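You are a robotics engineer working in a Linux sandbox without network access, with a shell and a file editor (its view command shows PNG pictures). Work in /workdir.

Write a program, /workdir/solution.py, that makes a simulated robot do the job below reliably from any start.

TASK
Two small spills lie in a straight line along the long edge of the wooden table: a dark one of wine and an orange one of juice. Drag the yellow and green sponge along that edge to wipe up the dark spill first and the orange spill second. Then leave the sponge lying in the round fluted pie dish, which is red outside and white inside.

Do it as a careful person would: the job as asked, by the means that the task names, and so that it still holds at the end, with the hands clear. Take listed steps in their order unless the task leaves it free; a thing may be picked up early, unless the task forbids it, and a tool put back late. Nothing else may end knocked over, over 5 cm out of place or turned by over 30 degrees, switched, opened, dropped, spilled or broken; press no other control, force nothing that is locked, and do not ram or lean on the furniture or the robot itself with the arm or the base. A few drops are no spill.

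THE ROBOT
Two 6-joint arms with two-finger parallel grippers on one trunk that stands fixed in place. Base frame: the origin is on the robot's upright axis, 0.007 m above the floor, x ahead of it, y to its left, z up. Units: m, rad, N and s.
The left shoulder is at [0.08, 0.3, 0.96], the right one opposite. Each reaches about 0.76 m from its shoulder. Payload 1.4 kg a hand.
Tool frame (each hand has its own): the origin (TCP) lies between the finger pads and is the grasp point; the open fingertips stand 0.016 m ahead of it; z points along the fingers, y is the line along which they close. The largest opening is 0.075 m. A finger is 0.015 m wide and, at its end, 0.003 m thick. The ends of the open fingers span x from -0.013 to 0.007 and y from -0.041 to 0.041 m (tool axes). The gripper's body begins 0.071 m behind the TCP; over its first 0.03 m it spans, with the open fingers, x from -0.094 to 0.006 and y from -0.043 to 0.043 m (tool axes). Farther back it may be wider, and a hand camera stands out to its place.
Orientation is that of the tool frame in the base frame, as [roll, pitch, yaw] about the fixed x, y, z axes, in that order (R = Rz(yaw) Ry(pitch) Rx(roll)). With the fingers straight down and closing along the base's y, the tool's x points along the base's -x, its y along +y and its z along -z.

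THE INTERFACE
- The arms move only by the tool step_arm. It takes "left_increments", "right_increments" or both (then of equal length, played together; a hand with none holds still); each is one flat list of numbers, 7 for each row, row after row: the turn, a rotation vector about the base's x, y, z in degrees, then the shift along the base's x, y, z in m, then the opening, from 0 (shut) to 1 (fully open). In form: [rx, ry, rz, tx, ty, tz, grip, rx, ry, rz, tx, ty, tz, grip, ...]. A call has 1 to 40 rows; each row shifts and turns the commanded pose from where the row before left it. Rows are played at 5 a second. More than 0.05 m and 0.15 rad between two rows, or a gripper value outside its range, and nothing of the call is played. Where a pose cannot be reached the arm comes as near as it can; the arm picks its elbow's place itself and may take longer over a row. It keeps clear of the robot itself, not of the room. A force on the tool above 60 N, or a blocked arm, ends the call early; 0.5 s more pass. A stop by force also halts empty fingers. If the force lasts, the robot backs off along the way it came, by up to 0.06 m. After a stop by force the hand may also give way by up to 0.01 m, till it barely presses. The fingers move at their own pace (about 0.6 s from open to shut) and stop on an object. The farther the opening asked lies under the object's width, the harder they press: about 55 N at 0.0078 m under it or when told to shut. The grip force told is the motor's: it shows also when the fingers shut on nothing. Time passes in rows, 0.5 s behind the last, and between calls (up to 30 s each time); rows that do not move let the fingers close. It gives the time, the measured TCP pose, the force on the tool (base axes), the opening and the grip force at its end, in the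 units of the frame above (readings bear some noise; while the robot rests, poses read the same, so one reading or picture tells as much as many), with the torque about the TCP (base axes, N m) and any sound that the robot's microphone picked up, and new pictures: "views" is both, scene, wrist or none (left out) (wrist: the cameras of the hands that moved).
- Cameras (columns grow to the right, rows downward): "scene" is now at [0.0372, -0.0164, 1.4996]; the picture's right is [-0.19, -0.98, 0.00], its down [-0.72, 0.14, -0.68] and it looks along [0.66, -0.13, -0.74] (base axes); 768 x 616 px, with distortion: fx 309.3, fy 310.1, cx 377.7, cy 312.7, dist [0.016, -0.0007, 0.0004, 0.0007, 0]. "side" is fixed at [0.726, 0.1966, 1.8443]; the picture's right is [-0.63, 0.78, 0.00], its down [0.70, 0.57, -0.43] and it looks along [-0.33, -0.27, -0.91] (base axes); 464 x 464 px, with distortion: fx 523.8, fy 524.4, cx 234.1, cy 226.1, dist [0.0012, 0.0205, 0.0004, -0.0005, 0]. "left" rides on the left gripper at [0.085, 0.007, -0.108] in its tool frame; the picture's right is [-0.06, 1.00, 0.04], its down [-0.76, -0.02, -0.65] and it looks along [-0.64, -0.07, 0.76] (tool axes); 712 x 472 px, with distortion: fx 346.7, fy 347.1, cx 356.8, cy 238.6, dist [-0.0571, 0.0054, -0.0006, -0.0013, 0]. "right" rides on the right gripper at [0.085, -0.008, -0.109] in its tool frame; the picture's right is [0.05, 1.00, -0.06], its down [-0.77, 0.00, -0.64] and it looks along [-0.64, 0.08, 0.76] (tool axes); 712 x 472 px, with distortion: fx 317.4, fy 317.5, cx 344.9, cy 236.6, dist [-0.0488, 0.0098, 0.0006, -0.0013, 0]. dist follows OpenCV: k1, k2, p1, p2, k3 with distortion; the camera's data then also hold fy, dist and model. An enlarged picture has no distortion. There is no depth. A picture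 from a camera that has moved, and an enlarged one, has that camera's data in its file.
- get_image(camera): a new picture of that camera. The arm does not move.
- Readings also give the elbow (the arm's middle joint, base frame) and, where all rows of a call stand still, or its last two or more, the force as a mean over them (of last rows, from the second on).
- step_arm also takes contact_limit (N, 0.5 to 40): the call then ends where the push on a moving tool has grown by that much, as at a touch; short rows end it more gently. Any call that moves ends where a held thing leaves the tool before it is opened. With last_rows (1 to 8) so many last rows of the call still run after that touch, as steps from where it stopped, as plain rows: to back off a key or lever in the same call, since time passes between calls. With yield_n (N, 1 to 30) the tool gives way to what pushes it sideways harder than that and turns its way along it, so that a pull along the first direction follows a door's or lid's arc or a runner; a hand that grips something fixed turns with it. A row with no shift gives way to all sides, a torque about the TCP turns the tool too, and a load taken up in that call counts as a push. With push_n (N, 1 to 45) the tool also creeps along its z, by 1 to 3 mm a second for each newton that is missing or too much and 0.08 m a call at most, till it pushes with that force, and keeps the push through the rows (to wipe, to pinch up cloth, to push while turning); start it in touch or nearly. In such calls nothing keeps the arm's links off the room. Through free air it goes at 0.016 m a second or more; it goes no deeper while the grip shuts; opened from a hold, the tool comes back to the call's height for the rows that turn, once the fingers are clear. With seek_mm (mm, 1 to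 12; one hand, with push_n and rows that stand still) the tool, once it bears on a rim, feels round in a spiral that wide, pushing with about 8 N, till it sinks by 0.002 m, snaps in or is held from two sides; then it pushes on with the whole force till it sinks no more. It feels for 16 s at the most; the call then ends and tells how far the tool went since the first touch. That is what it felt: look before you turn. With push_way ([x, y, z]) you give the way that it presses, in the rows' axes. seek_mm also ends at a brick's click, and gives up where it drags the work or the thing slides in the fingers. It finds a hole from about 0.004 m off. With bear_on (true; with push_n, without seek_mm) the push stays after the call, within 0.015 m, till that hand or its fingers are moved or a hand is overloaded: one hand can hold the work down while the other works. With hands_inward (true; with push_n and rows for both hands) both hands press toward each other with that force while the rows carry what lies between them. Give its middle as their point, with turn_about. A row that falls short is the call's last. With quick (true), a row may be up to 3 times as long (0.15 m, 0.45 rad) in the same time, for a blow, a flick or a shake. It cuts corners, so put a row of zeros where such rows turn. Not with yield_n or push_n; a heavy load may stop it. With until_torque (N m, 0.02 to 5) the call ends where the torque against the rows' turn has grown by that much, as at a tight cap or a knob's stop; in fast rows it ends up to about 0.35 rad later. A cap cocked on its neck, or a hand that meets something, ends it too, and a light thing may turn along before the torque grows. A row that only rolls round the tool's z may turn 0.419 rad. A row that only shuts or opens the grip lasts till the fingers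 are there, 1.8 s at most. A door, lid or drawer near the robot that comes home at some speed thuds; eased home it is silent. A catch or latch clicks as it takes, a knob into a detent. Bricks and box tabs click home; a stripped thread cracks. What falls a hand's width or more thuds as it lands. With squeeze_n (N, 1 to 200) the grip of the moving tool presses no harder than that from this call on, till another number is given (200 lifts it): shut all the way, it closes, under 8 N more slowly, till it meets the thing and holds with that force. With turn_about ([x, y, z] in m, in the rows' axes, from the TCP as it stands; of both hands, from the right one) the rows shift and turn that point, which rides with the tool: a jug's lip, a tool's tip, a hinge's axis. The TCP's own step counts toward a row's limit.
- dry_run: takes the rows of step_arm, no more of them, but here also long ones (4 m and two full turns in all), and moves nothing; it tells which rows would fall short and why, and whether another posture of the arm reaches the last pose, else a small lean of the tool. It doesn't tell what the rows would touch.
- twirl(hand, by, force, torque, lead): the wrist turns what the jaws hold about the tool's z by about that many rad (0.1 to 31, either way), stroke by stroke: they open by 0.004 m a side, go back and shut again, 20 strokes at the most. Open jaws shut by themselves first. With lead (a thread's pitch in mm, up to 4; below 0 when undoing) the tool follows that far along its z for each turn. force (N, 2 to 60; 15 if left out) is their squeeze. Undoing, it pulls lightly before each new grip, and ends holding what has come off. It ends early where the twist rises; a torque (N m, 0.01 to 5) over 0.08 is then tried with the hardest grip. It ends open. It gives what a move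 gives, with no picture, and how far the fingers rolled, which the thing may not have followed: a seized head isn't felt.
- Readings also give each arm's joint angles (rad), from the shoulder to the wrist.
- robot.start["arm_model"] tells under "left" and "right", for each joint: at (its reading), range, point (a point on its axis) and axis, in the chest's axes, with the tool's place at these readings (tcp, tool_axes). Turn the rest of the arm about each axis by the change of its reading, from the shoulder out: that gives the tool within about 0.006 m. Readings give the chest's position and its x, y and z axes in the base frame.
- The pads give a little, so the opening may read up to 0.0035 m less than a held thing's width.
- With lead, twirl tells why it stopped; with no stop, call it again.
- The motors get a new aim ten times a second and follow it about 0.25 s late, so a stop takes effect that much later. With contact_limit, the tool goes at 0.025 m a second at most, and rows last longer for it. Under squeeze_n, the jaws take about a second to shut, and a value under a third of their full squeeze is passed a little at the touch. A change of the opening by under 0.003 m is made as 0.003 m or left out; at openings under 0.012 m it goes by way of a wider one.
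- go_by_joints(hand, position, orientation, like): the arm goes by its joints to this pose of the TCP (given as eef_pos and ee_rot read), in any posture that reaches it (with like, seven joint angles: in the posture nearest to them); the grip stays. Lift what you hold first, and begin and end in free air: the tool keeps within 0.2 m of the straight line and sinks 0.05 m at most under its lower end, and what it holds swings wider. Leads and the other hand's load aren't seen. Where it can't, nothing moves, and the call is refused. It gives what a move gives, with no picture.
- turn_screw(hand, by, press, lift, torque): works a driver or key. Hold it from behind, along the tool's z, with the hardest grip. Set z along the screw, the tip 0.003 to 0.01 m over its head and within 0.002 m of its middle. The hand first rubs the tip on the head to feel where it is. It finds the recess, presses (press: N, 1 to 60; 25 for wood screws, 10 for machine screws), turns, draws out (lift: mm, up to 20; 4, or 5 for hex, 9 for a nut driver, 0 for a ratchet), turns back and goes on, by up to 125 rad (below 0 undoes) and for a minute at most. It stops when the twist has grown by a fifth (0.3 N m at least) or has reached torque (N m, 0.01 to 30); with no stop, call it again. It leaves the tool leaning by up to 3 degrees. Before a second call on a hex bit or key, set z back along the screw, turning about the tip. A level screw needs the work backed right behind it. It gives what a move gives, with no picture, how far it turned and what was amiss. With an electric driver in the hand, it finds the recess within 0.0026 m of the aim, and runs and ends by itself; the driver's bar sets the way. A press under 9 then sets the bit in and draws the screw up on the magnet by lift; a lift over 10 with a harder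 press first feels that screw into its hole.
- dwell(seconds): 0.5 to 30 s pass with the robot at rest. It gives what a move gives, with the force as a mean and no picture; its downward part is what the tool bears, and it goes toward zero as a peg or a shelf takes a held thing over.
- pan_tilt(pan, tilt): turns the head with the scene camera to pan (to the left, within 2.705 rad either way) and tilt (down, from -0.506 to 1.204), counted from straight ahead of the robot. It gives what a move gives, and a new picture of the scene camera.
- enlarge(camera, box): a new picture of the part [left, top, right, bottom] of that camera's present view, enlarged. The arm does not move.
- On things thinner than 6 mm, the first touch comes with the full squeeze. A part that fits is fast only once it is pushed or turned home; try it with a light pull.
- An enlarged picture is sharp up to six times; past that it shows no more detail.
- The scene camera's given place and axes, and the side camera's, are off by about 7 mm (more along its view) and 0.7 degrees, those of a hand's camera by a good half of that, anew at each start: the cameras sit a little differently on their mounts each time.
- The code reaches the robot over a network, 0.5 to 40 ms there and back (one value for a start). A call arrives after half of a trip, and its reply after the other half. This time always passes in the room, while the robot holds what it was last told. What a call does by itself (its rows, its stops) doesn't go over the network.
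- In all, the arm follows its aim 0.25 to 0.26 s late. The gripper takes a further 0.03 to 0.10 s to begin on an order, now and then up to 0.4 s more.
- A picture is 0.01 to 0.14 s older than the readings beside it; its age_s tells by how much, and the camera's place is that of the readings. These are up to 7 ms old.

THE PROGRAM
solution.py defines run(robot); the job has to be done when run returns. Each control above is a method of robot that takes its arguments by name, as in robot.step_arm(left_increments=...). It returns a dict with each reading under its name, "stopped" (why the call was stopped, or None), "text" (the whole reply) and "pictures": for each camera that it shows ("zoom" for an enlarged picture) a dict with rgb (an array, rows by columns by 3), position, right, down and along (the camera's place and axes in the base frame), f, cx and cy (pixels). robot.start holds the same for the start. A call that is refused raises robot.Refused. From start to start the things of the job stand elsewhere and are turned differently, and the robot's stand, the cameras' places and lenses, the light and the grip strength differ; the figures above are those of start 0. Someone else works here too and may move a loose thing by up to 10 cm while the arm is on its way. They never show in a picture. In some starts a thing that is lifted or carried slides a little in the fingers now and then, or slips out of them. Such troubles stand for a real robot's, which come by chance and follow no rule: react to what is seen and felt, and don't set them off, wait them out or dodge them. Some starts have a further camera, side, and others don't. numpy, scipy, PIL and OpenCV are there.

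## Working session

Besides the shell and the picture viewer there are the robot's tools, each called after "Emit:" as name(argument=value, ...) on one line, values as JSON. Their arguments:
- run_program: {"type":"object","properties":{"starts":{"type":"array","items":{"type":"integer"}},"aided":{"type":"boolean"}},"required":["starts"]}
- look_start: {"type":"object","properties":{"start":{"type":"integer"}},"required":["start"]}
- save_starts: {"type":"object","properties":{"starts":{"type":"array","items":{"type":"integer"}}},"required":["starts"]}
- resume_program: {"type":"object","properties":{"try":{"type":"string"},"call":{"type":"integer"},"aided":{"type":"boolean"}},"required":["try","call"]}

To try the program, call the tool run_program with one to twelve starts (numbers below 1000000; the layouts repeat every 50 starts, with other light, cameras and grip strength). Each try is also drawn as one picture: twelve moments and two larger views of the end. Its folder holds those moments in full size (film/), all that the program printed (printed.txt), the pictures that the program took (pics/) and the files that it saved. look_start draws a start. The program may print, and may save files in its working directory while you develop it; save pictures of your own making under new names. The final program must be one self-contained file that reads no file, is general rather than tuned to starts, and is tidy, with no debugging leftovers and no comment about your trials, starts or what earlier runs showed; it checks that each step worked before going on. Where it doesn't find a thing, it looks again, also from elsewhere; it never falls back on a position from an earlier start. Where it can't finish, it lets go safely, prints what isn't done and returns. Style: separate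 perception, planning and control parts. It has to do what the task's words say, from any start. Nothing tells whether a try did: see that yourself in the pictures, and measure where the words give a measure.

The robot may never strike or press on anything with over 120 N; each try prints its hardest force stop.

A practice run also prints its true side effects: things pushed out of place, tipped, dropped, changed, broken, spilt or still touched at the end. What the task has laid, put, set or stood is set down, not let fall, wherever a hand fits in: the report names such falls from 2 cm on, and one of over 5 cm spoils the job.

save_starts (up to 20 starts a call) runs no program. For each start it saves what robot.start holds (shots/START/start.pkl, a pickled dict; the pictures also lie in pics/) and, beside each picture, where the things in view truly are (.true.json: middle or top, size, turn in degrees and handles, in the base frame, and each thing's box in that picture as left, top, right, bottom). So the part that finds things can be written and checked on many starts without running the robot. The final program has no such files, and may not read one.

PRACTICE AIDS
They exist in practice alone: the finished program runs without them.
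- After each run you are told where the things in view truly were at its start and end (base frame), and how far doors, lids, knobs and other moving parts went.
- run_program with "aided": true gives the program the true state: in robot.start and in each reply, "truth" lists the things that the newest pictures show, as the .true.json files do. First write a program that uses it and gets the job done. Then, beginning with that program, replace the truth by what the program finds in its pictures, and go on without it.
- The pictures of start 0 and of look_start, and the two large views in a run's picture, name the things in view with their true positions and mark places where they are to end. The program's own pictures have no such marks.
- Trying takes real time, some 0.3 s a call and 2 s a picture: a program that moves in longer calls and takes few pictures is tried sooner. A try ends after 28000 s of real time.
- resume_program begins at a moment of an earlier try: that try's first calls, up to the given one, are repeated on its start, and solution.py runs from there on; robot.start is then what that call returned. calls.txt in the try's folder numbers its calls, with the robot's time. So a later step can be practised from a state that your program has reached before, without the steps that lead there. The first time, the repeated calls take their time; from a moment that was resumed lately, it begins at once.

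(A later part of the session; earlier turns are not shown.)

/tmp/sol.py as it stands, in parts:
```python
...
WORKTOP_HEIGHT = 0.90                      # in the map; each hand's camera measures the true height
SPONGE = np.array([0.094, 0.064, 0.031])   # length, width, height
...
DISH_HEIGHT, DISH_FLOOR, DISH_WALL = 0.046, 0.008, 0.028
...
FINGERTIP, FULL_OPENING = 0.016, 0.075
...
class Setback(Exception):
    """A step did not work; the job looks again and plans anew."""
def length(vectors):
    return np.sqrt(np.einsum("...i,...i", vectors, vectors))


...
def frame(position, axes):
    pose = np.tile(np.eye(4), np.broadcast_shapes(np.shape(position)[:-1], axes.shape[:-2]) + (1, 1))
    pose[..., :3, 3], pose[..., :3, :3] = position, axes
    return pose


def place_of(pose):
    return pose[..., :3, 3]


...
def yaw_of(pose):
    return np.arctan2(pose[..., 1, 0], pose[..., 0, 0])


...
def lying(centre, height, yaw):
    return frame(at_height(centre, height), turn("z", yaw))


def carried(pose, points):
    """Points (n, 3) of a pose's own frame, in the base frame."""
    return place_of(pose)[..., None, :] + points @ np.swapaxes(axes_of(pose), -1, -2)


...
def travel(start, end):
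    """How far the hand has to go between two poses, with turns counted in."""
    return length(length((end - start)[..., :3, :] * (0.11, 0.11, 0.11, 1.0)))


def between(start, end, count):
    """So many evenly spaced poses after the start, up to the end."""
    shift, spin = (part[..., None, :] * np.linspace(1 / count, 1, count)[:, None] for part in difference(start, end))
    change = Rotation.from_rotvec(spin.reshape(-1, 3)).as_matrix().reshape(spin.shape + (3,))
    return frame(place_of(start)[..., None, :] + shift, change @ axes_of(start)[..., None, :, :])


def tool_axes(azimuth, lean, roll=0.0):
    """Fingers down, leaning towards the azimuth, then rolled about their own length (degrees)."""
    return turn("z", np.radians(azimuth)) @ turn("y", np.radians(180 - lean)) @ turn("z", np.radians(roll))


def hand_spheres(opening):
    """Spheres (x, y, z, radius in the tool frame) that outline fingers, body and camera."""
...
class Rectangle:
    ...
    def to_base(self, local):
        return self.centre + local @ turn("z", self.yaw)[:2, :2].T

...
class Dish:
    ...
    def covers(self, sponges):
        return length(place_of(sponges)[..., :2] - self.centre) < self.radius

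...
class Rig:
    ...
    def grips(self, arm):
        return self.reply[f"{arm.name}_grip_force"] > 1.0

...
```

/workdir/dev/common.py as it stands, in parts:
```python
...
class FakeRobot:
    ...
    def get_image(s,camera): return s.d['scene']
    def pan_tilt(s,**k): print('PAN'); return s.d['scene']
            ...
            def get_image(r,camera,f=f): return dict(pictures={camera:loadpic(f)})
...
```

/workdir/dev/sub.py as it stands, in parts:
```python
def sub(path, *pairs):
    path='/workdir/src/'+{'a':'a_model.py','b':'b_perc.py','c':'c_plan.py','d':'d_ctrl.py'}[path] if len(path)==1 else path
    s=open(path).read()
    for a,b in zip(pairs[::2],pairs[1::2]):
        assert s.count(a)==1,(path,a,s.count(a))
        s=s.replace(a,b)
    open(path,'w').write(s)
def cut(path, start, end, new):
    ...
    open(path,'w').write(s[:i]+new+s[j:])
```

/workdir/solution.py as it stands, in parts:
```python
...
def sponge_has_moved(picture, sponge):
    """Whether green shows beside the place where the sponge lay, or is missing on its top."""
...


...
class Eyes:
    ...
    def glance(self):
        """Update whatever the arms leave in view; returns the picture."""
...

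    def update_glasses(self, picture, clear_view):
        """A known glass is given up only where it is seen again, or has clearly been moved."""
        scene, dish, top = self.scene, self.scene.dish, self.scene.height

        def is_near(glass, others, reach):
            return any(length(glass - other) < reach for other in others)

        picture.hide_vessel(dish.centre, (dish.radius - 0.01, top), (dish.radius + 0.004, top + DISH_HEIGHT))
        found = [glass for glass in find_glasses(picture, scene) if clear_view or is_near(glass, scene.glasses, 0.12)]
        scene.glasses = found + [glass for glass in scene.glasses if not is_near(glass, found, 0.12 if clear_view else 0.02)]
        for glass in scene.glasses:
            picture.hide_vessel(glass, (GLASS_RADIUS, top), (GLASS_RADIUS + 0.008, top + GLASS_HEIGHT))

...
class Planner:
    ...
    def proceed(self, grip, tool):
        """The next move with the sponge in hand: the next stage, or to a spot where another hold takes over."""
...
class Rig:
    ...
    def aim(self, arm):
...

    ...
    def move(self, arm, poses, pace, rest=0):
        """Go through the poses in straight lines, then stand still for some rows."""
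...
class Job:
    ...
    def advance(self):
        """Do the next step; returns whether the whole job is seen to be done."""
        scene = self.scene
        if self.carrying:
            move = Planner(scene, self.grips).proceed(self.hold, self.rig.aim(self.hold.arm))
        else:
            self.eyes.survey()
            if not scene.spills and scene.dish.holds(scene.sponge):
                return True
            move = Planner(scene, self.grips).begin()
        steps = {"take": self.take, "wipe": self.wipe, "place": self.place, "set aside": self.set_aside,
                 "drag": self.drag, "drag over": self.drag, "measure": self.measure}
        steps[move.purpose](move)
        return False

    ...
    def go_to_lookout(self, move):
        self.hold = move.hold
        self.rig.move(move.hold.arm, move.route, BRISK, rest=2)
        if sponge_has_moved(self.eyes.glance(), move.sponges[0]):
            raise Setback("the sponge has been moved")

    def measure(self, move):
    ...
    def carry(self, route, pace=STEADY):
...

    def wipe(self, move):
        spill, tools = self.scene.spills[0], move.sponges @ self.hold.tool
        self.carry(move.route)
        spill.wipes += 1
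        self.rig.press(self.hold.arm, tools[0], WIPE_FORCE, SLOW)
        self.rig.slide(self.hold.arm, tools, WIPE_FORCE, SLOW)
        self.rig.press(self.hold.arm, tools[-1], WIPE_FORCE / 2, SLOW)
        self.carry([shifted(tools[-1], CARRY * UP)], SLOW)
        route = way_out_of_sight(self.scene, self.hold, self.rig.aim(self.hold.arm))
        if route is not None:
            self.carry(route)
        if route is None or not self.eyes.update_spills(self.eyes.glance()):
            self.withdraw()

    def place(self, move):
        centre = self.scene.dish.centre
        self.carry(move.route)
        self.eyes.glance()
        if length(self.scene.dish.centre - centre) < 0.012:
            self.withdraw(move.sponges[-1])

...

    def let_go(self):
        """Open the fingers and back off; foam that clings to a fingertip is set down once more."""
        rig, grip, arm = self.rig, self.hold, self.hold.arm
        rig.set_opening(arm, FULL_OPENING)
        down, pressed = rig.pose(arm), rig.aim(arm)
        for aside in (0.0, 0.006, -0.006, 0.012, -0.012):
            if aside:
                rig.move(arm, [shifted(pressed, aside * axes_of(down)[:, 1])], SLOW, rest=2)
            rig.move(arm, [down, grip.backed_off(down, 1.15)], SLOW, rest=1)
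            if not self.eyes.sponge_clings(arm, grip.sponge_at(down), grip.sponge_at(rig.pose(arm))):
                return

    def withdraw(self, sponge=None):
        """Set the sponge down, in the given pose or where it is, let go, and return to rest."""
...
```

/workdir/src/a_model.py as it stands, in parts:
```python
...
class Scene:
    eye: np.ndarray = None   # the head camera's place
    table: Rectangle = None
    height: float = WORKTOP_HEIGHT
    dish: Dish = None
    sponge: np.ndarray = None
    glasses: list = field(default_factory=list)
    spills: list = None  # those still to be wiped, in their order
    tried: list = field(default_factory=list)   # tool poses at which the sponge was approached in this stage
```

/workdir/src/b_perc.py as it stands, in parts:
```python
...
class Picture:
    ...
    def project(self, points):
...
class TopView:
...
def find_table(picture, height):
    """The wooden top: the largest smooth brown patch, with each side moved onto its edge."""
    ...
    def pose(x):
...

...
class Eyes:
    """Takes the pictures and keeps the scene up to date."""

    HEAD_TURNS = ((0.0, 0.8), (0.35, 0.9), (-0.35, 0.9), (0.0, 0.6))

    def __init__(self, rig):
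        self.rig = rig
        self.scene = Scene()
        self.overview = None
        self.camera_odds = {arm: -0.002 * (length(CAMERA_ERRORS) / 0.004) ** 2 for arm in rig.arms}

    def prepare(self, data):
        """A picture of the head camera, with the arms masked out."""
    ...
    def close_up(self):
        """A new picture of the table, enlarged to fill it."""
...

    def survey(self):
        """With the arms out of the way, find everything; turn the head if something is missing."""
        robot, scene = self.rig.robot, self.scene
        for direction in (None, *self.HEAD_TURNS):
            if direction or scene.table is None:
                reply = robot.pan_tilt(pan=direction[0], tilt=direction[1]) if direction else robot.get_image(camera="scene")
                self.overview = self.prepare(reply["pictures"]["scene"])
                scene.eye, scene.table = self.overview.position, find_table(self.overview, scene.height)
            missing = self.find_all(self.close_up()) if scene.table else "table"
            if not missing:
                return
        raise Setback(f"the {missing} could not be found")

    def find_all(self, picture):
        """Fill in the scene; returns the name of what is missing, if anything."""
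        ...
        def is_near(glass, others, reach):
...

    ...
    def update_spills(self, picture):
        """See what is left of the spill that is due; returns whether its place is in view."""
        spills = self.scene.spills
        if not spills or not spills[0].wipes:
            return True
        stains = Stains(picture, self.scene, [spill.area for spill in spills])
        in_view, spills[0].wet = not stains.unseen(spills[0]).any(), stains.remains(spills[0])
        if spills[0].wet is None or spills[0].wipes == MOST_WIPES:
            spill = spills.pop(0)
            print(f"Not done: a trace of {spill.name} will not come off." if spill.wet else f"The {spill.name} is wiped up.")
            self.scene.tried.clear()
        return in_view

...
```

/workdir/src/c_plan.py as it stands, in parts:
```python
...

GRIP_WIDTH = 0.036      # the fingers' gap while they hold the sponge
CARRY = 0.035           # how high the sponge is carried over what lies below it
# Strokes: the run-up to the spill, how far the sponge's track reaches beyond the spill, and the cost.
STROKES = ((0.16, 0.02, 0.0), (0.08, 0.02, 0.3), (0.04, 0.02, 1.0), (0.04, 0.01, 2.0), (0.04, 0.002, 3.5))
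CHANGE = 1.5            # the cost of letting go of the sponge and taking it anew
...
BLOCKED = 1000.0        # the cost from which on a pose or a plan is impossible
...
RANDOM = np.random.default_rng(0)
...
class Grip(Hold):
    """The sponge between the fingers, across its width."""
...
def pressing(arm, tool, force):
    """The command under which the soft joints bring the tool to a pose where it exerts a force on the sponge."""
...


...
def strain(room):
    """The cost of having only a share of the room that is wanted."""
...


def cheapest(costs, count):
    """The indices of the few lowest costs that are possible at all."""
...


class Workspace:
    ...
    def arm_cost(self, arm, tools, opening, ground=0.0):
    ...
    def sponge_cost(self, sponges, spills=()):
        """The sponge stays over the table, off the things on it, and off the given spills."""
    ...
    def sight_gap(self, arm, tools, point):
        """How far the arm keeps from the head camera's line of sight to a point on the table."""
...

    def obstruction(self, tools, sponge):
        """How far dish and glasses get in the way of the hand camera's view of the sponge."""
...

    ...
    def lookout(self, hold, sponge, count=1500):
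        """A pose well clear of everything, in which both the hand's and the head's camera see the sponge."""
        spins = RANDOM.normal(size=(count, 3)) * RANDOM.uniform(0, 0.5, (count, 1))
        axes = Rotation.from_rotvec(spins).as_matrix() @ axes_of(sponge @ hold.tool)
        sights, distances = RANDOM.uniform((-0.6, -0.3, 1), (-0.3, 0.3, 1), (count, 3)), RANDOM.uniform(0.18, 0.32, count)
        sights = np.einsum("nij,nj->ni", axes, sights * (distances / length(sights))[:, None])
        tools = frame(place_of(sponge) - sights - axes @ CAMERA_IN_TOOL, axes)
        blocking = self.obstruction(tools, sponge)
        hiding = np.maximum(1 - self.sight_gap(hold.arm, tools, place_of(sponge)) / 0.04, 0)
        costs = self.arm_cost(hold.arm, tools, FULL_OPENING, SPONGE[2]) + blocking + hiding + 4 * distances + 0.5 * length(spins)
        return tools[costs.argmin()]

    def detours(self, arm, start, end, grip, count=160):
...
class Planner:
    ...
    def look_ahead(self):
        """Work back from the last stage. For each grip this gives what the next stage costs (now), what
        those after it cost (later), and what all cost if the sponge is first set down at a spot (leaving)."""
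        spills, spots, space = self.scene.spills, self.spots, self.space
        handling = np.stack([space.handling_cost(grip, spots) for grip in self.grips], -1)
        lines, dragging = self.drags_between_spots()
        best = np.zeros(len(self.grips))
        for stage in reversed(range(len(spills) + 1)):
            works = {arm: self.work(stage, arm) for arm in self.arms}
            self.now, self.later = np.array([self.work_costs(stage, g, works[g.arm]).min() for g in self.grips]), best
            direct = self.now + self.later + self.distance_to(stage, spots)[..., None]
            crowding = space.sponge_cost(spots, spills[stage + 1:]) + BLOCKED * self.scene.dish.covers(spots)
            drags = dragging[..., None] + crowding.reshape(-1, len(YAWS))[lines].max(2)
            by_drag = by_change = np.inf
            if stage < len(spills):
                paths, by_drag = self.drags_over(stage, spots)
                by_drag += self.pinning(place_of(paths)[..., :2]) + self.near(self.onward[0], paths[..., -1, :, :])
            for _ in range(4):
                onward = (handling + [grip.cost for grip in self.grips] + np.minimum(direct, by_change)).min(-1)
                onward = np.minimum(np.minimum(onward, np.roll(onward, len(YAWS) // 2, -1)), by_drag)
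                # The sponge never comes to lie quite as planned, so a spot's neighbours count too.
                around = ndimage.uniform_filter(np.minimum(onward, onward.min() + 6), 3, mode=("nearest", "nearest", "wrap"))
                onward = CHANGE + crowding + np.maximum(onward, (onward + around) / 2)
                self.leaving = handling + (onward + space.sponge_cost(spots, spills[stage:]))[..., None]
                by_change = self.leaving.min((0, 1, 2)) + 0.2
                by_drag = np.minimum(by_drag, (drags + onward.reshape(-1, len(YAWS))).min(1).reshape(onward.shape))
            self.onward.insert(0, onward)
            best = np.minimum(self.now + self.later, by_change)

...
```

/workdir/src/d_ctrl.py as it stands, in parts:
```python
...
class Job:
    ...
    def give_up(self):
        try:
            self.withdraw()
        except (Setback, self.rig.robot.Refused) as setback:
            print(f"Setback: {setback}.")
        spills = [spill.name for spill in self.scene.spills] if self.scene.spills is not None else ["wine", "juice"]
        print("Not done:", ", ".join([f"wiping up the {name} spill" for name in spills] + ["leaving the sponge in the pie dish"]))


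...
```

```bash
cd /workdir && ls runs | wc -l && ls runs | tail -30 && cat runs/040_start124/log.txt | grep -v "^    t=" | head -60; ls runs/040_start124
```

```text
182
036_start81
036_start82
036_start9
037_start74
038_start106
038_start118
038_start124
038_start127
038_start130
038_start168
038_start51
038_start52
038_start53
038_start54
038_start55
038_start68
039_start118
039_start168
039_start177
039_start218
039_start268
039_start68
040_start117
040_start118
040_start124
040_start130
040_start177
040_start227
040_start68
040_start81
  pic0 get_image left truth [0.399, 0.057, 0.908] 7 top 0.924 NEW pie dish [0.468, -0.215, 0.915] NEW wine glass [0.509, 0.204, 0.944] NEW wine glass [0.627, -0.379, 0.944] 
  pic1 get_image right truth [0.399, 0.057, 0.908] 7 top 0.924 
  pic2 get_image scene truth [0.399, 0.057, 0.908] 7 top 0.924 
  pic3 enlarge scene truth [0.399, 0.057, 0.908] 7 top 0.924 
  scene sponge (0.390,0.051,0.900,8) dish [ 0.464 -0.215] 0.117 glasses [0.494 0.194] [ 0.62  -0.374] wine [ 0.642 -0.02 ] wet [0. 0.] [36. 32.] juice [ 0.661 -0.174] wet [0. 0.] [33. 27.]
take Rgrip42/0 (0.390,0.051,0.900,8) via (0.203,-0.505,1.060,125) (0.203,-0.505,1.060,125) (0.328,-0.044,0.996,13)
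  pic4 enlarge scene truth [0.399, 0.057, 0.908] 7 top 0.924 NEW pie dish [0.542, -0.186, 0.915] 
  scene sponge (0.390,0.051,0.900,8) dish [ 0.464 -0.215] 0.117 glasses [0.494 0.194] [ 0.625 -0.377] wine [ 0.642 -0.02 ] wet [0. 0.] [36. 32.] juice [ 0.661 -0.174] wet [0. 0.] [33. 27.]
  pic5 get_image right truth [0.399, 0.057, 0.908] 7 top 0.924 
  measured (0.396,0.053,0.903,10) expected (0.390,0.051,0.900,8) error so far [0. 0. 0.]
  pic6 get_image right truth [0.399, 0.057, 0.908] 7 top 0.924 
  measured (0.395,0.053,0.890,7) expected (0.390,0.051,0.900,8) error so far [0.007 0.002 0.003]
  pic7 get_image right truth [0.399, 0.057, 0.908] 7 top 0.924 
  measured (0.390,0.052,0.899,7) expected (0.390,0.051,0.900,8) error so far [ 0.012  0.004 -0.006]
set aside Rgrip42/0 (0.523,-0.003,0.900,0) via (0.390,0.051,0.960,7) (0.390,0.051,0.960,7) (0.523,-0.003,0.960,0)
  pic8 get_image right truth [0.532, 0.003, 0.908] 0 top 0.924 
  pic9 enlarge scene truth [0.532, 0.003, 0.908] 0 top 0.924 
  spill visible True wine [ 0.642 -0.02 ] wet [0. 0.] [36. 32.] juice [ 0.661 -0.174] wet [0. 0.] [33. 27.]
  scene sponge (0.520,0.001,0.900,1) dish [ 0.535 -0.185] 0.116 glasses [0.494 0.194] [ 0.62  -0.374] wine [ 0.642 -0.02 ] wet [0. 0.] [36. 32.] juice [ 0.661 -0.174] wet [0. 0.] [33. 27.]
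drag Lpin(-15,54,-88) (0.520,0.001,0.900,1) (0.584,-0.026,0.900,1) (0.647,-0.052,0.900,1) via (0.203,0.505,1.060,55) (0.273,0.474,1.055,57) (0.396,0.055,1.010,59)
  pic10 enlarge scene truth [0.532, 0.003, 0.908] 0 top 0.924 
  scene sponge (0.520,0.001,0.900,1) dish [ 0.535 -0.185] 0.116 glasses [ 0.62  -0.374] [0.494 0.194] wine [ 0.642 -0.02 ] wet [0. 0.] [36. 32.] juice [ 0.661 -0.174] wet [0. 0.] [33. 27.]
  pic11 get_image left truth [0.532, 0.003, 0.908] 0 top 0.924 
  measured (0.531,0.003,0.910,0) expected (0.520,0.001,0.900,1) error so far [0. 0. 0.]
  pic12 get_image left truth [0.532, 0.003, 0.908] 0 top 0.924 
  measured (0.518,-0.004,0.896,1) expected (0.520,0.001,0.900,1) error so far [0.011 0.002 0.01 ]
  pic13 get_image left truth [0.56, -0.013, 0.908] 0 top 0.925 
  follow [ 1. -8.  5.] [-0.5 -0.2 -0.1]
  pic14 get_image left truth [0.587, -0.026, 0.908] 180 top 0.925 
  follow [-1. -9.  5.] [-1.5  0.   0.4]
  pic15 get_image left truth [0.613, -0.038, 0.908] 179 top 0.925 
  follow [ 2. -7.  4.] [-0.2 -0.8 -1. ]
  pic16 get_image left truth [0.641, -0.049, 0.908] 179 top 0.925 
  follow [ 1. -8.  5.] [-0.1 -1.3 -0.8]
  pic17 get_image left truth [0.667, -0.06, 0.908] 179 top 0.925 
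  follow [ 0. -9.  6.] [-0.6 -0.9 -1.6]
  pic18 enlarge scene truth [0.668, -0.06, 0.908] 179 top 0.924 
  spill visible True wine [ 0.642 -0.02 ] wet [0. 0.] [36. 32.] juice [ 0.661 -0.174] wet [0. 0.] [33. 27.]
  scene sponge (0.657,-0.059,0.900,0) dish [ 0.535 -0.185] 0.116 glasses [0.494 0.194] [ 0.62  -0.374] wine [ 0.642 -0.02 ] wet [0. 0.] [36. 32.] juice [ 0.661 -0.174] wet [0. 0.] [33. 27.]
drag over Lpin(-45,54,70) (0.657,-0.059,0.900,0) (0.654,-0.056,0.900,0) (0.645,0.062,0.900,0) via (0.194,0.507,1.054,55) (0.513,-0.078,1.069,64) (0.633,0.026,1.000,57)
  pic19 enlarge scene truth [0.668, -0.06, 0.908] 179 top 0.924 
  scene sponge (0.657,-0.059,0.900,0) dish [ 0.535 -0.185] 0.116 glasses [0.467 0.183] [ 0.62  -0.374] [0.494 0.194] wine [ 0.642 -0.02 ] wet [0. 0.] [36. 32.] juice [ 0.661 -0.174] wet [0. 0.] [33. 27.]
  pic20 get_image left truth [0.668, -0.06, 0.908] 179 top 0.924 
  measured (0.656,-0.066,0.903,180) expected (0.657,-0.059,0.900,0) error so far [ 0.009 -0.003  0.006]
  pic21 get_image left truth [0.668, -0.058, 0.908] 177 top 0.927 
  follow [  9. -13.   3.] [-1.9 -6.   1.4]
  pic22 get_image left truth [0.667, -0.033, 0.908] 175 top 0.927 
  follow [ 10. -15.   2.] [-2.  -6.1 -1. ]
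  pic23 get_image left truth [0.665, -0.006, 0.908] 175 top 0.927 
  follow [ 11. -16.   2.] [-2.  -6.5 -0.1]
  pic24 get_image left truth [0.663, 0.02, 0.908] 175 top 0.927 
  follow [ 11. -15.   2.] [-1.9 -6.2 -0.7]
  pic25 get_image left truth [0.66, 0.046, 0.908] 175 top 0.927 
  follow [ 11. -15.   2.] [-1.9 -6.4 -0.6]
  pic26 enlarge scene truth [0.66, 0.046, 0.908] 174 top 0.924 
The wine is wiped up.
  spill visible True juice [ 0.661 -0.174] wet [0. 0.] [33. 27.]
  scene sponge (0.644,0.044,0.900,174) dish [ 0.535 -0.185] 0.116 glasses [0.494 0.194] [ 0.62  -0.374] juice [ 0.661 -0.174] wet [0. 0.] [33. 27.]
drag Rpin(45,54,-88) (0.644,0.044,0.900,174) (0.648,0.029,0.900,174) (0.652,0.015,0.900,174) via (0.606,-0.024,1.014,138) (0.606,-0.024,1.014,138) (0.606,-0.024,1.014,138)
  pic27 enlarge scene truth [0.66, 0.046, 0.908] 174 top 0.924 
calls.txt
film
film.png
log.txt
pics
printed.txt
shots.pkl
solution.py
```

```bash
cd /workdir && ls dev && cat dev/p10.py && cat dev/sub.py && cat dev/all.sh
```

```text
all.sh
cache.pkl
cache.py
common.py
d1.py
d2.py
e2.py
e3.py
e4.py
e5.py
ends.py
exp0.py
exp1.py
exp2.py
exp3.py
f1.py
f2.py
g1.py
g2.py
h1.py
h2.py
h3.py
h4.py
h5.py
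k1.py
kin.py
l1.py
lib0.py
mont.py
p1.py
p10.py
p2.py
p3.py
p4.py
p5.py
p6.py
p7.py
p8.py
p9.py
sub.py
t1.py
t10.py
t11.py
t12.py
t13.py
t14.py
t15.py
t16.py
t2.py
t3.py
t4.py
t5.py
t6.py
t7.py
t8.py
t9.py
trace.py
v1.py
from common import *
what=sys.argv[1]
for a in sys.argv[2:]:
  n,seed=map(int,a.split(':'))
  for n,d in dataset([n]):
    t=truth(d); J=Job(FakeRobot(d)); t0=time.time(); J.eyes.survey(); sc=J.scene
    for arm in J.rig.arms: arm.error+=at_height(t['sponge'][0],t['z'])-place_of(sc.sponge)
    R=np.random.default_rng(n*100+seed)
    things=[(sc.dish.centre,sc.dish.radius),(place_of(sc.sponge)[:2],0.055)]+[(g,0.04) for g in sc.glasses]
    k={'dish':0,'sponge':1,'glass':2+seed%len(sc.glasses)}[what]
    for _ in range(1000):
        v=heading(R.uniform(0,7))[:2]*R.uniform(0.05,0.1); c,r=things[k][0]+v,things[k][1]
        if sc.table.inside(c)>r-0.015 and all(length(c-cc)>r+rr+0.01 for j,(cc,rr) in enumerate(things) if j!=k) and all(length(c-s.area.centre)>r+(0.005 if k==0 else 0.03) for s in sc.spills): break
    else: print(n,'no place'); continue
    things[k][0][:]=c
    gap=min(length(s.area.centre-sc.dish.centre)-sc.dish.radius-s.area.half[1] for s in sc.spills)
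    o=f'{n}:{seed} {v} gap {gap:.3f} '; hold=None; k=0; worst=0
    try:
      for k in range(20):
        P=Planner(sc,J.grips)
        m=P.begin() if hold is None else P.proceed(hold,tool)
        h=m.hold
        if m.purpose=='nudge':
            sc.dish.centre=sc.dish.centre+place_of(m.sponges[-1]-m.sponges[1])[:2]; o+='| NUDGE '; continue
        c=P.space.arm_cost(h.arm,m.sponges@h.tool,GRIP_WIDTH if m.purpose=='wipe' else h.opening).max()
        if m.purpose=='measure': raise Setback('measure')
        worst=max(worst,c)
        if hold is None: sc.tried.append(m.sponges[0]@h.tool); h.arm.calibrated=True
        if m.purpose in('wipe','drag over'): sc.tried.clear()
        if hold is None and P.space.route(h.arm,m.route[-1],h.backed_off(m.sponges[0]@h.tool),h.opening) is None: o+=' NOROUTE'
        if m.purpose=='take': hold=h; tool=shifted(m.sponges[0]@h.tool,CARRY*UP); o+=f'| {hs(m)}'
        elif m.purpose.startswith('drag'):
            sc.sponge=m.sponges[-1]; o+=f'| {hs(m)} {m.purpose[5:]} '
            if m.purpose=='drag over': sc.spills.pop(0)
        elif m.purpose=='wipe':
            tool=shifted(m.sponges[-1]@h.tool,CARRY*UP); sp=sc.spills[0]
            r=way_out_of_sight(sc,h,tool)
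            o+=f" wipe"; sc.spills.pop(0)
            if r is None: hold=None; sc.sponge=m.sponges[-1]; o+=' letgo '
            else: tool=r[-1]
        elif m.purpose=='set aside': hold=None; sc.sponge=m.sponges[0]; o+=f' aside '
        else:
            o+=f' place'; break
      else: o+=' !!! WANDER'
    except Setback as e: o+=' !!! '+str(e)
    print(o,f'worst {worst:.1f}',flush=True)
def sub(path, *pairs):
    path='/workdir/src/'+{'a':'a_model.py','b':'b_perc.py','c':'c_plan.py','d':'d_ctrl.py'}[path] if len(path)==1 else path
    s=open(path).read()
    for a,b in zip(pairs[::2],pairs[1::2]):
        assert s.count(a)==1,(path,a,s.count(a))
        s=s.replace(a,b)
    open(path,'w').write(s)
def cut(path, start, end, new):
    path='/workdir/src/'+{'a':'a_model.py','b':'b_perc.py','c':'c_plan.py','d':'d_ctrl.py'}[path] if len(path)==1 else path
    s=open(path).read(); assert s.count(start)==1,(start,s.count(start))
    i=s.index(start); j=s.index(end,i+1) if end else len(s)
    open(path,'w').write(s[:i]+new+s[j:])
export OMP_NUM_THREADS=1 OPENBLAS_NUM_THREADS=1
echo "$@" | tr ' ' '\n' | xargs -P 2 -n 2 python p1.py | sort -n
```

```bash
cd /workdir && cp -r src src_040b && awk 'length>116{print FILENAME":"FNR": "length}' src/*.py | wc -l; awk 'length>120{print FILENAME":"FNR": "$0}' src/*.py; sed -n 262,272p src/c_plan.py; python -m pyflakes --version; python -m pycodestyle --version
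```

```text
33
src/a_model.py:247:         return np.interp(length(points[..., :2] - self.centre) - self.radius, (-DISH_WALL, 0), (0, DISH_HEIGHT - DISH_FLOOR))
src/b_perc.py:232:     pixels = picture.project(carried(pose, points))[:, None] + np.arange(-reach, reach, 0.25)[:, None] * normals[:, None]
src/b_perc.py:440:                 reply = robot.pan_tilt(pan=direction[0], tilt=direction[1]) if direction else robot.get_image(camera="scene")
src/b_perc.py:484:         scene.glasses = found + [glass for glass in scene.glasses if not is_near(glass, found, 0.12 if clear_view else 0.02)]
src/b_perc.py:497:             print(f"Not done: a trace of {spill.name} will not come off." if spill.wet else f"The {spill.name} is wiped up.")
src/b_perc.py:508:         fingers = [[centre for *centre, _ in hand_spheres(width) if centre[2] > -0.05 and side * centre[1] > 0] for side in (-1, 1)]
src/c_plan.py:63:     return [Grip(arm, frame([-np.copysign(offset, lean), 0.0, 0.025], tool_axes(0, lean)), (offset / 0.027) ** 4 + 0.004 * abs(lean - 15))
src/c_plan.py:64:             for arm, (lean, offset) in product(arms, [*product((-30, -15, 0, 15, 25, 35, 42), (0.0, 0.02)), (42, 0.032)])]
src/c_plan.py:216:         sights, distances = RANDOM.uniform((-0.6, -0.3, 1), (-0.3, 0.3, 1), (count, 3)), RANDOM.uniform(0.18, 0.32, count)
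src/c_plan.py:221:         costs = self.arm_cost(hold.arm, tools, FULL_OPENING, SPONGE[2]) + blocking + hiding + 4 * distances + 0.5 * length(spins)
src/c_plan.py:233:         return lying(place_of(sponges) + 0.1 * scatter[:, :3], height, yaw_of(sponges) + 0.6 * scatter[:, 3]) @ grip.tool
src/c_plan.py:275:         lines = [spill.area.to_base(spill.wet.centre + np.outer(np.arange(-0.14, 0.14, 0.012), (1, 0))) for spill in scene.spills]
src/c_plan.py:391:                 around = ndimage.uniform_filter(np.minimum(onward, onward.min() + 6), 3, mode=("nearest", "nearest", "wrap"))
src/c_plan.py:410:         """The ways to drag the sponge from where it lies, to a better spot or (the last) over the spill, and their costs."""
src/c_plan.py:492:     costs = space.arm_cost(grip.arm, tools, GRIP_WIDTH) + space.sponge_cost(sponges, scene.spills) + 4 * travel(tool, tools)
src/d_ctrl.py:55:             reason = self.reply["stopped"] or ("it does not follow" if travel(part[-1], self.pose(arm)) > 0.08 else None)
src/d_ctrl.py:104:             commands += [pressing(arm, tool, push) for tool in (start, *between(start, end, 1 + int(length(way) / 0.06)))]
src/d_ctrl.py:160:         if seen is None or length(place_of(seen) - place_of(expected)) > tolerance or seen[:, 0] @ expected[:, 0] < 0.975:
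src/d_ctrl.py:291:         print("Not done:", ", ".join([f"wiping up the {name} spill" for name in spills] + ["leaving the sponge in the pie dish"]))
    return np.moveaxis(carried(lying([0, 0], 0, yaws), sponge_points(margin=-0.004)).max(-2)[..., :2], -1, 0)


class Planner:
    """Chooses the next move, looking ahead through the stages that are left: each spill, then the dish."""

    def __init__(self, scene, grips):
        self.scene, self.grips, self.space = scene, grips, Workspace(scene)
        self.arms = list(dict.fromkeys(grip.arm for grip in grips))
        along, across = (np.arange(0.06 - half, half - 0.05, SPOT_SPACING) for half in scene.table.half)
        self.centres = scene.table.to_base(np.stack(np.meshgrid(along, across), -1))
python3.13: No module named pyflakes
python3.13: No module named pycodestyle
```

```bash
cd /workdir/dev && cat > /tmp/e.py <<'EOF'
from sub import *
sub('a',
'''        return np.interp(length(points[..., :2] - self.centre) - self.radius, (-DISH_WALL, 0), (0, DISH_HEIGHT - DISH_FLOOR))''',
'''        beyond_rim = length(points[..., :2] - self.centre) - self.radius
        return np.interp(beyond_rim, (-DISH_WALL, 0), (0, DISH_HEIGHT - DISH_FLOOR))''',
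'''    eye: np.ndarray = None   # the head camera's place
    table: Rectangle = None
    height: float = WORKTOP_HEIGHT
    dish: Dish = None
    sponge: np.ndarray = None
    glasses: list = field(default_factory=list)
    spills: list = None  # those still to be wiped, in their order
    tried: list = field(default_factory=list)   # tool poses at which the sponge was approached in this stage''',
'''    """The head camera's map of the table."""
    eye: np.ndarray = None                      # the camera's place
    table: Rectangle = None
    height: float = WORKTOP_HEIGHT
    dish: Dish = None
    sponge: np.ndarray = None
    glasses: list = field(default_factory=list)
    spills: list = None                         # those still to be wiped, in their order
    tried: list = field(default_factory=list)   # tool poses at which the sponge was approached in this stage''')
sub('b',
'''    pixels = picture.project(carried(pose, points))[:, None] + np.arange(-reach, reach, 0.25)[:, None] * normals[:, None]
''','''    steps = np.arange(-reach, reach, 0.25)[:, None]
    pixels = picture.project(carried(pose, points))[:, None] + steps * normals[:, None]
''',
'''        robot, scene = self.rig.robot, self.scene
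        for direction in (None, *self.HEAD_TURNS):
            if direction or scene.table is None:
                reply = robot.pan_tilt(pan=direction[0], tilt=direction[1]) if direction else robot.get_image(camera="scene")
                self.overview = self.prepare(reply["pictures"]["scene"])
                scene.eye, scene.table = self.overview.position, find_table(self.overview, scene.height)
            missing = self.find_all(self.close_up()) if scene.table else "table"
            if not missing:
                return
        raise Setback(f"the {missing} could not be found")
''','''        robot, scene = self.rig.robot, self.scene
        for direction in (None, *self.HEAD_TURNS):
            if direction or scene.table is None:
                reply = robot.pan_tilt(**direction) if direction else robot.get_image(camera="scene")
                self.overview = self.prepare(reply["pictures"]["scene"])
                scene.eye, scene.table = self.overview.position, find_table(self.overview, scene.height)
            missing = self.find_all(self.close_up()) if scene.table else "table"
            if not missing:
                return
        raise Setback(f"the {missing} could not be found")
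''',
'''    HEAD_TURNS = ((0.0, 0.8), (0.35, 0.9), (-0.35, 0.9), (0.0, 0.6))''',
'''    HEAD_TURNS = [{"pan": pan, "tilt": tilt} for pan, tilt in ((0.0, 0.8), (0.35, 0.9), (-0.35, 0.9), (0.0, 0.6))]''',
'''        scene.glasses = found + [glass for glass in scene.glasses if not is_near(glass, found, 0.12 if clear_view else 0.02)]
''','''        unseen = [glass for glass in scene.glasses if not is_near(glass, found, 0.12 if clear_view else 0.02)]
        scene.glasses = found + unseen
''',
'''            spill = spills.pop(0)
            print(f"Not done: a trace of {spill.name} will not come off." if spill.wet else f"The {spill.name} is wiped up.")
            self.scene.tried.clear()
''','''            name, wet = spills[0].name, spills.pop(0).wet
            print(f"Not done: a trace of {name} will not come off." if wet else f"The {name} is wiped up.")
            self.scene.tried.clear()
''',
'''        fingers = [[centre for *centre, _ in hand_spheres(width) if centre[2] > -0.05 and side * centre[1] > 0] for side in (-1, 1)]
''','''        centres = hand_spheres(width)[:, :3]
        fingers = [centres[(centres[:, 2] > -0.05) & (side * centres[:, 1] > 0)] for side in (-1, 1)]
''')
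sub('c',
'''    return [Grip(arm, frame([-np.copysign(offset, lean), 0.0, 0.025], tool_axes(0, lean)), (offset / 0.027) ** 4 + 0.004 * abs(lean - 15))
            for arm, (lean, offset) in product(arms, [*product((-30, -15, 0, 15, 25, 35, 42), (0.0, 0.02)), (42, 0.032)])]
''','''    grips, kinds = [], [*product((-30, -15, 0, 15, 25, 35, 42), (0.0, 0.02)), (42, 0.032)]
    for arm, (lean, offset) in product(arms, kinds):
        tool = frame([-np.copysign(offset, lean), 0.0, GRIP_HEIGHT], tool_axes(0, lean))
        grips.append(Grip(arm, tool, (offset / 0.027) ** 4 + 0.004 * abs(lean - 15)))
    return grips
''',
'''GRIP_WIDTH = 0.036      # the fingers' gap while they hold the sponge
''','''GRIP_WIDTH = 0.036      # the fingers' gap while they hold the sponge
GRIP_HEIGHT = 0.025     # of the TCP over the sponge's sole
''',
'''        sights, distances = RANDOM.uniform((-0.6, -0.3, 1), (-0.3, 0.3, 1), (count, 3)), RANDOM.uniform(0.18, 0.32, count)
''','''        sights = RANDOM.uniform((-0.6, -0.3, 1), (-0.3, 0.3, 1), (count, 3))
        distances = RANDOM.uniform(0.18, 0.32, count)
''',
'''        blocking = self.obstruction(tools, sponge)
        hiding = np.maximum(1 - self.sight_gap(hold.arm, tools, place_of(sponge)) / 0.04, 0)
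        costs = self.arm_cost(hold.arm, tools, FULL_OPENING, SPONGE[2]) + blocking + hiding + 4 * distances + 0.5 * length(spins)
        return tools[costs.argmin()]
''','''        hiding = np.maximum(1 - self.sight_gap(hold.arm, tools, place_of(sponge)) / 0.04, 0)
        costs = self.arm_cost(hold.arm, tools, FULL_OPENING, SPONGE[2]) + self.obstruction(tools, sponge) + hiding
        return tools[(costs + 4 * distances + 0.5 * length(spins)).argmin()]
''',
'''        return lying(place_of(sponges) + 0.1 * scatter[:, :3], height, yaw_of(sponges) + 0.6 * scatter[:, 3]) @ grip.tool
''','''        places, yaws = place_of(sponges) + 0.1 * scatter[:, :3], yaw_of(sponges) + 0.6 * scatter[:, 3]
        return lying(places, height, yaws) @ grip.tool
''',
'''        lines = [spill.area.to_base(spill.wet.centre + np.outer(np.arange(-0.14, 0.14, 0.012), (1, 0))) for spill in scene.spills]
''','''        line = np.outer(np.arange(-0.14, 0.14, 0.012), (1, 0))
        lines = [spill.area.to_base(spill.wet.centre + line) for spill in scene.spills]
''',
'''                # The sponge never comes to lie quite as planned, so a spot's neighbours count too.
                around = ndimage.uniform_filter(np.minimum(onward, onward.min() + 6), 3, mode=("nearest", "nearest", "wrap"))
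                onward = CHANGE + crowding + np.maximum(onward, (onward + around) / 2)
''','''                onward = CHANGE + crowding + with_neighbours(onward)
''',
'''class Planner:
''','''def with_neighbours(costs):
    """The sponge never comes to lie quite as planned, so the costs of a spot's neighbours count too."""
    around = ndimage.uniform_filter(np.minimum(costs, costs.min() + 6), 3, mode=("nearest", "nearest", "wrap"))
    return np.maximum(costs, (costs + around) / 2)


class Planner:
''',
'''"""The ways to drag the sponge from where it lies, to a better spot or (the last) over the spill, and their costs."""''',
'''"""The ways to drag the sponge to a better spot or over the spill, with their costs and purposes."""''',
'''    costs = space.arm_cost(grip.arm, tools, GRIP_WIDTH) + space.sponge_cost(sponges, scene.spills) + 4 * travel(tool, tools)
    costs += strain((space.sight_gap(grip.arm, tools, area.centre) - area.half.max() - 0.035) / 0.03)
    for choice in cheapest(costs + BLOCKED * scene.dish.covers(sponges), 3):''',
'''    costs = space.arm_cost(grip.arm, tools, GRIP_WIDTH) + space.sponge_cost(sponges, scene.spills)
    costs += strain((space.sight_gap(grip.arm, tools, area.centre) - area.half.max() - 0.035) / 0.03)
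    for choice in cheapest(costs + 4 * travel(tool, tools) + BLOCKED * scene.dish.covers(sponges), 3):''')
sub('d',
'''            reason = self.reply["stopped"] or ("it does not follow" if travel(part[-1], self.pose(arm)) > 0.08 else None)
            if reason:
''','''            if self.reply["stopped"] or travel(part[-1], self.pose(arm)) > 0.08:
                reason = self.reply["stopped"] or "it does not follow"
''',
'''            commands += [pressing(arm, tool, push) for tool in (start, *between(start, end, 1 + int(length(way) / 0.06)))]
''','''            passed = between(start, end, 1 + int(length(way) / 0.06))
            commands += [pressing(arm, tool, push) for tool in (start, *passed)]
''',
'''        if seen is None or length(place_of(seen) - place_of(expected)) > tolerance or seen[:, 0] @ expected[:, 0] < 0.975:
            raise Setback("the hand's camera does not show the sponge where it was")
        self.hold.arm.error += place_of(seen) - place_of(expected)
''','''        if seen is None or length(place_of(seen - expected)) > tolerance or seen[:, 0] @ expected[:, 0] < 0.975:
            raise Setback("the hand's camera does not show the sponge where it was")
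        self.hold.arm.error += place_of(seen - expected)
''',
'''        spills = [spill.name for spill in self.scene.spills] if self.scene.spills is not None else ["wine", "juice"]
        print("Not done:", ", ".join([f"wiping up the {name} spill" for name in spills] + ["leaving the sponge in the pie dish"]))
''','''        for name in ("wine", "juice") if self.scene.spills is None else (spill.name for spill in self.scene.spills):
            print(f"Not done: wiping up the {name}.")
        print("Not done: leaving the sponge in the pie dish.")
''')
EOF
python /tmp/e.py 2>&1 || (cp /tmp/e.py e_tmp.py; python e_tmp.py; rm e_tmp.py); awk 'length>120{print FILENAME":"FNR": "$0}' ../src/*.py; sed -n 278,300p ../src/c_plan.py
```

```text
Traceback (most recent call last):
  File "/tmp/e.py", line 1, in <module>
    from sub import *
ModuleNotFoundError: No module named 'sub'

    def __init__(self, scene, grips):
        self.scene, self.grips, self.space = scene, grips, Workspace(scene)
        self.arms = list(dict.fromkeys(grip.arm for grip in grips))
        along, across = (np.arange(0.06 - half, half - 0.05, SPOT_SPACING) for half in scene.table.half)
        self.centres = scene.table.to_base(np.stack(np.meshgrid(along, across), -1))
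        self.cells = KDTree(self.centres.reshape(-1, 2))
        self.spots = lying(self.centres[:, :, None], scene.height, YAWS)
        line = np.outer(np.arange(-0.14, 0.14, 0.012), (1, 0))
        lines = [spill.area.to_base(spill.wet.centre + line) for spill in scene.spills]
        self.sites = KDTree(np.concatenate([self.cells.data, *lines]))
        tops = lying(self.sites.data, scene.height + SPONGE[2], 0.0)
        tracks = place_of(np.stack([tops, Pin.backed_off(tops)], 1))
        self.site_costs = np.hstack([self.space.pin_costs(arm, tracks) for arm in self.arms]).astype(np.float32)
        self.onward = []   # for each stage: what is still to pay once the sponge is let go at each spot
        self.now = self.later = self.leaving = None
        self.look_ahead()

    def near(self, values, sponges):
        """The values of the spots that are nearest to the given poses."""
        cells = self.cells.query(place_of(sponges)[..., :2])[1]
        turns = np.round(yaw_of(sponges) / YAWS[1]).astype(int) % values.shape[-1]
        return values.reshape(-1, values.shape[-1])[cells, turns]
```

```bash
cd /workdir/dev && cat > e_tmp.py <<'EOF'
from sub import *
sub('b',
'''    def update_glasses(self, picture, clear_view):''',
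'''    def sees_change(self, sponge=None):
        """Whether the dish has been moved, or a sponge that lay in the given pose."""
        centre, picture = self.scene.dish.centre, self.glance()
        if length(self.scene.dish.centre - centre) > 0.012:
            return True
        return sponge is not None and sponge_has_moved(picture, sponge)

    def update_glasses(self, picture, clear_view):''')
sub('d',
'''            move = Planner(scene, self.grips).proceed(self.hold, self.rig.aim(self.hold.arm))
''','''            move = Planner(scene, self.grips).proceed(self.hold, self.rig.aim(self.hold.arm))
            self.carry(move.route)
            if self.eyes.sees_change():
                return False
''',
'''"place": self.place, "set aside": self.set_aside,''','''"place": self.set_down, "set aside": self.set_down,''',
'''        if sponge_has_moved(self.eyes.glance(), move.sponges[0]):
            raise Setback("the sponge has been moved")
''','''        if self.eyes.sees_change(move.sponges[0]):
            raise Setback("the sponge or the dish has been moved")
''',
'''        self.carry(move.route)
        spill.wipes += 1
''','''        spill.wipes += 1
''')
cut('d','    def place(self, move):','    def let_go(self):','''    def set_down(self, move):
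        self.withdraw(move.sponges[-1])

''')
EOF
python e_tmp.py; rm e_tmp.py; cd ..; cat src/*.py dev/trace.py > solution.py; python -c "import solution" && cd dev && bash all.sh 0 1 4 5 2>&1 | tail; cat ends.py
```

```text
0 g2 | Rgrip-30/20 1.7 aside(0.403,-0.203,-105) 0.2 | Rgrip42/20 0.0 wipe(y105 -0.16) 0.0 wipe(y135 -0.16) 0.0 place off0.04 tilt8 0.4 [3.2s]
1 g2 | Rgrip42/0 0.2 wipe(y105 -0.16) 0.0 aside(0.450,0.062,15) 0.0 | Lgrip42/0 0.0 wipe(y105 -0.16) 0.0 place off0.04 tilt0 0.1 [3.4s]
4 g2 | Rpin(0,54,88) drag(0.551,-0.056,161) 0.6 | Lgrip42/20 0.2 wipe(y45 -0.08) 0.0 wipe(y45 -0.16) 0.0 place off0.00 tilt0 0.1 [3.3s]
5 g2 | Rgrip42/20 0.1 wipe(y75 -0.16) 0.0 wipe(y135 -0.16) 0.0 place off0.05 tilt8 0.4 [3.4s]
# usage: ends.py runprefix...  -> first and last close-up of the spill strip, per run
from common import *
ims=[]
for pre in sys.argv[1:]:
  for r in sorted(glob.glob(f'/workdir/runs/{pre}*'),key=lambda s:int(s.split('start')[-1])):
    zs=sorted(glob.glob(r+'/pics/*_zoom.png')); ov=sorted(glob.glob(r+'/pics/*_scene.png'))[1]
    P=lambda f:Picture(loadpic(f[:-4]))
    sc=Scene(); sc.table=find_table(P(ov),0.9); p=P(zs[0]); sc.dish=find_dish(p,sc.table,0.9)
    E=Eyes.__new__(Eyes); E.scene=sc; E.find_all(p)
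    a,b=[s.area for s in sc.spills]
    area=Rectangle((a.centre+b.centre)/2,a.yaw,np.array([0.16,0.06]))
    v=[TopView(P(z),area,0.9,0.001).rgb for z in (zs[0],zs[-1])]
    d=TopView(P(zs[-1]),Rectangle(sc.dish.centre,a.yaw,np.array([0.15,0.15])),0.93,0.3/240).rgb[:240,:240]
    ims.append(label(np.hstack([np.vstack(v)[:240],d]),r.split('/')[-1],0.5))
mont(ims,3)
```

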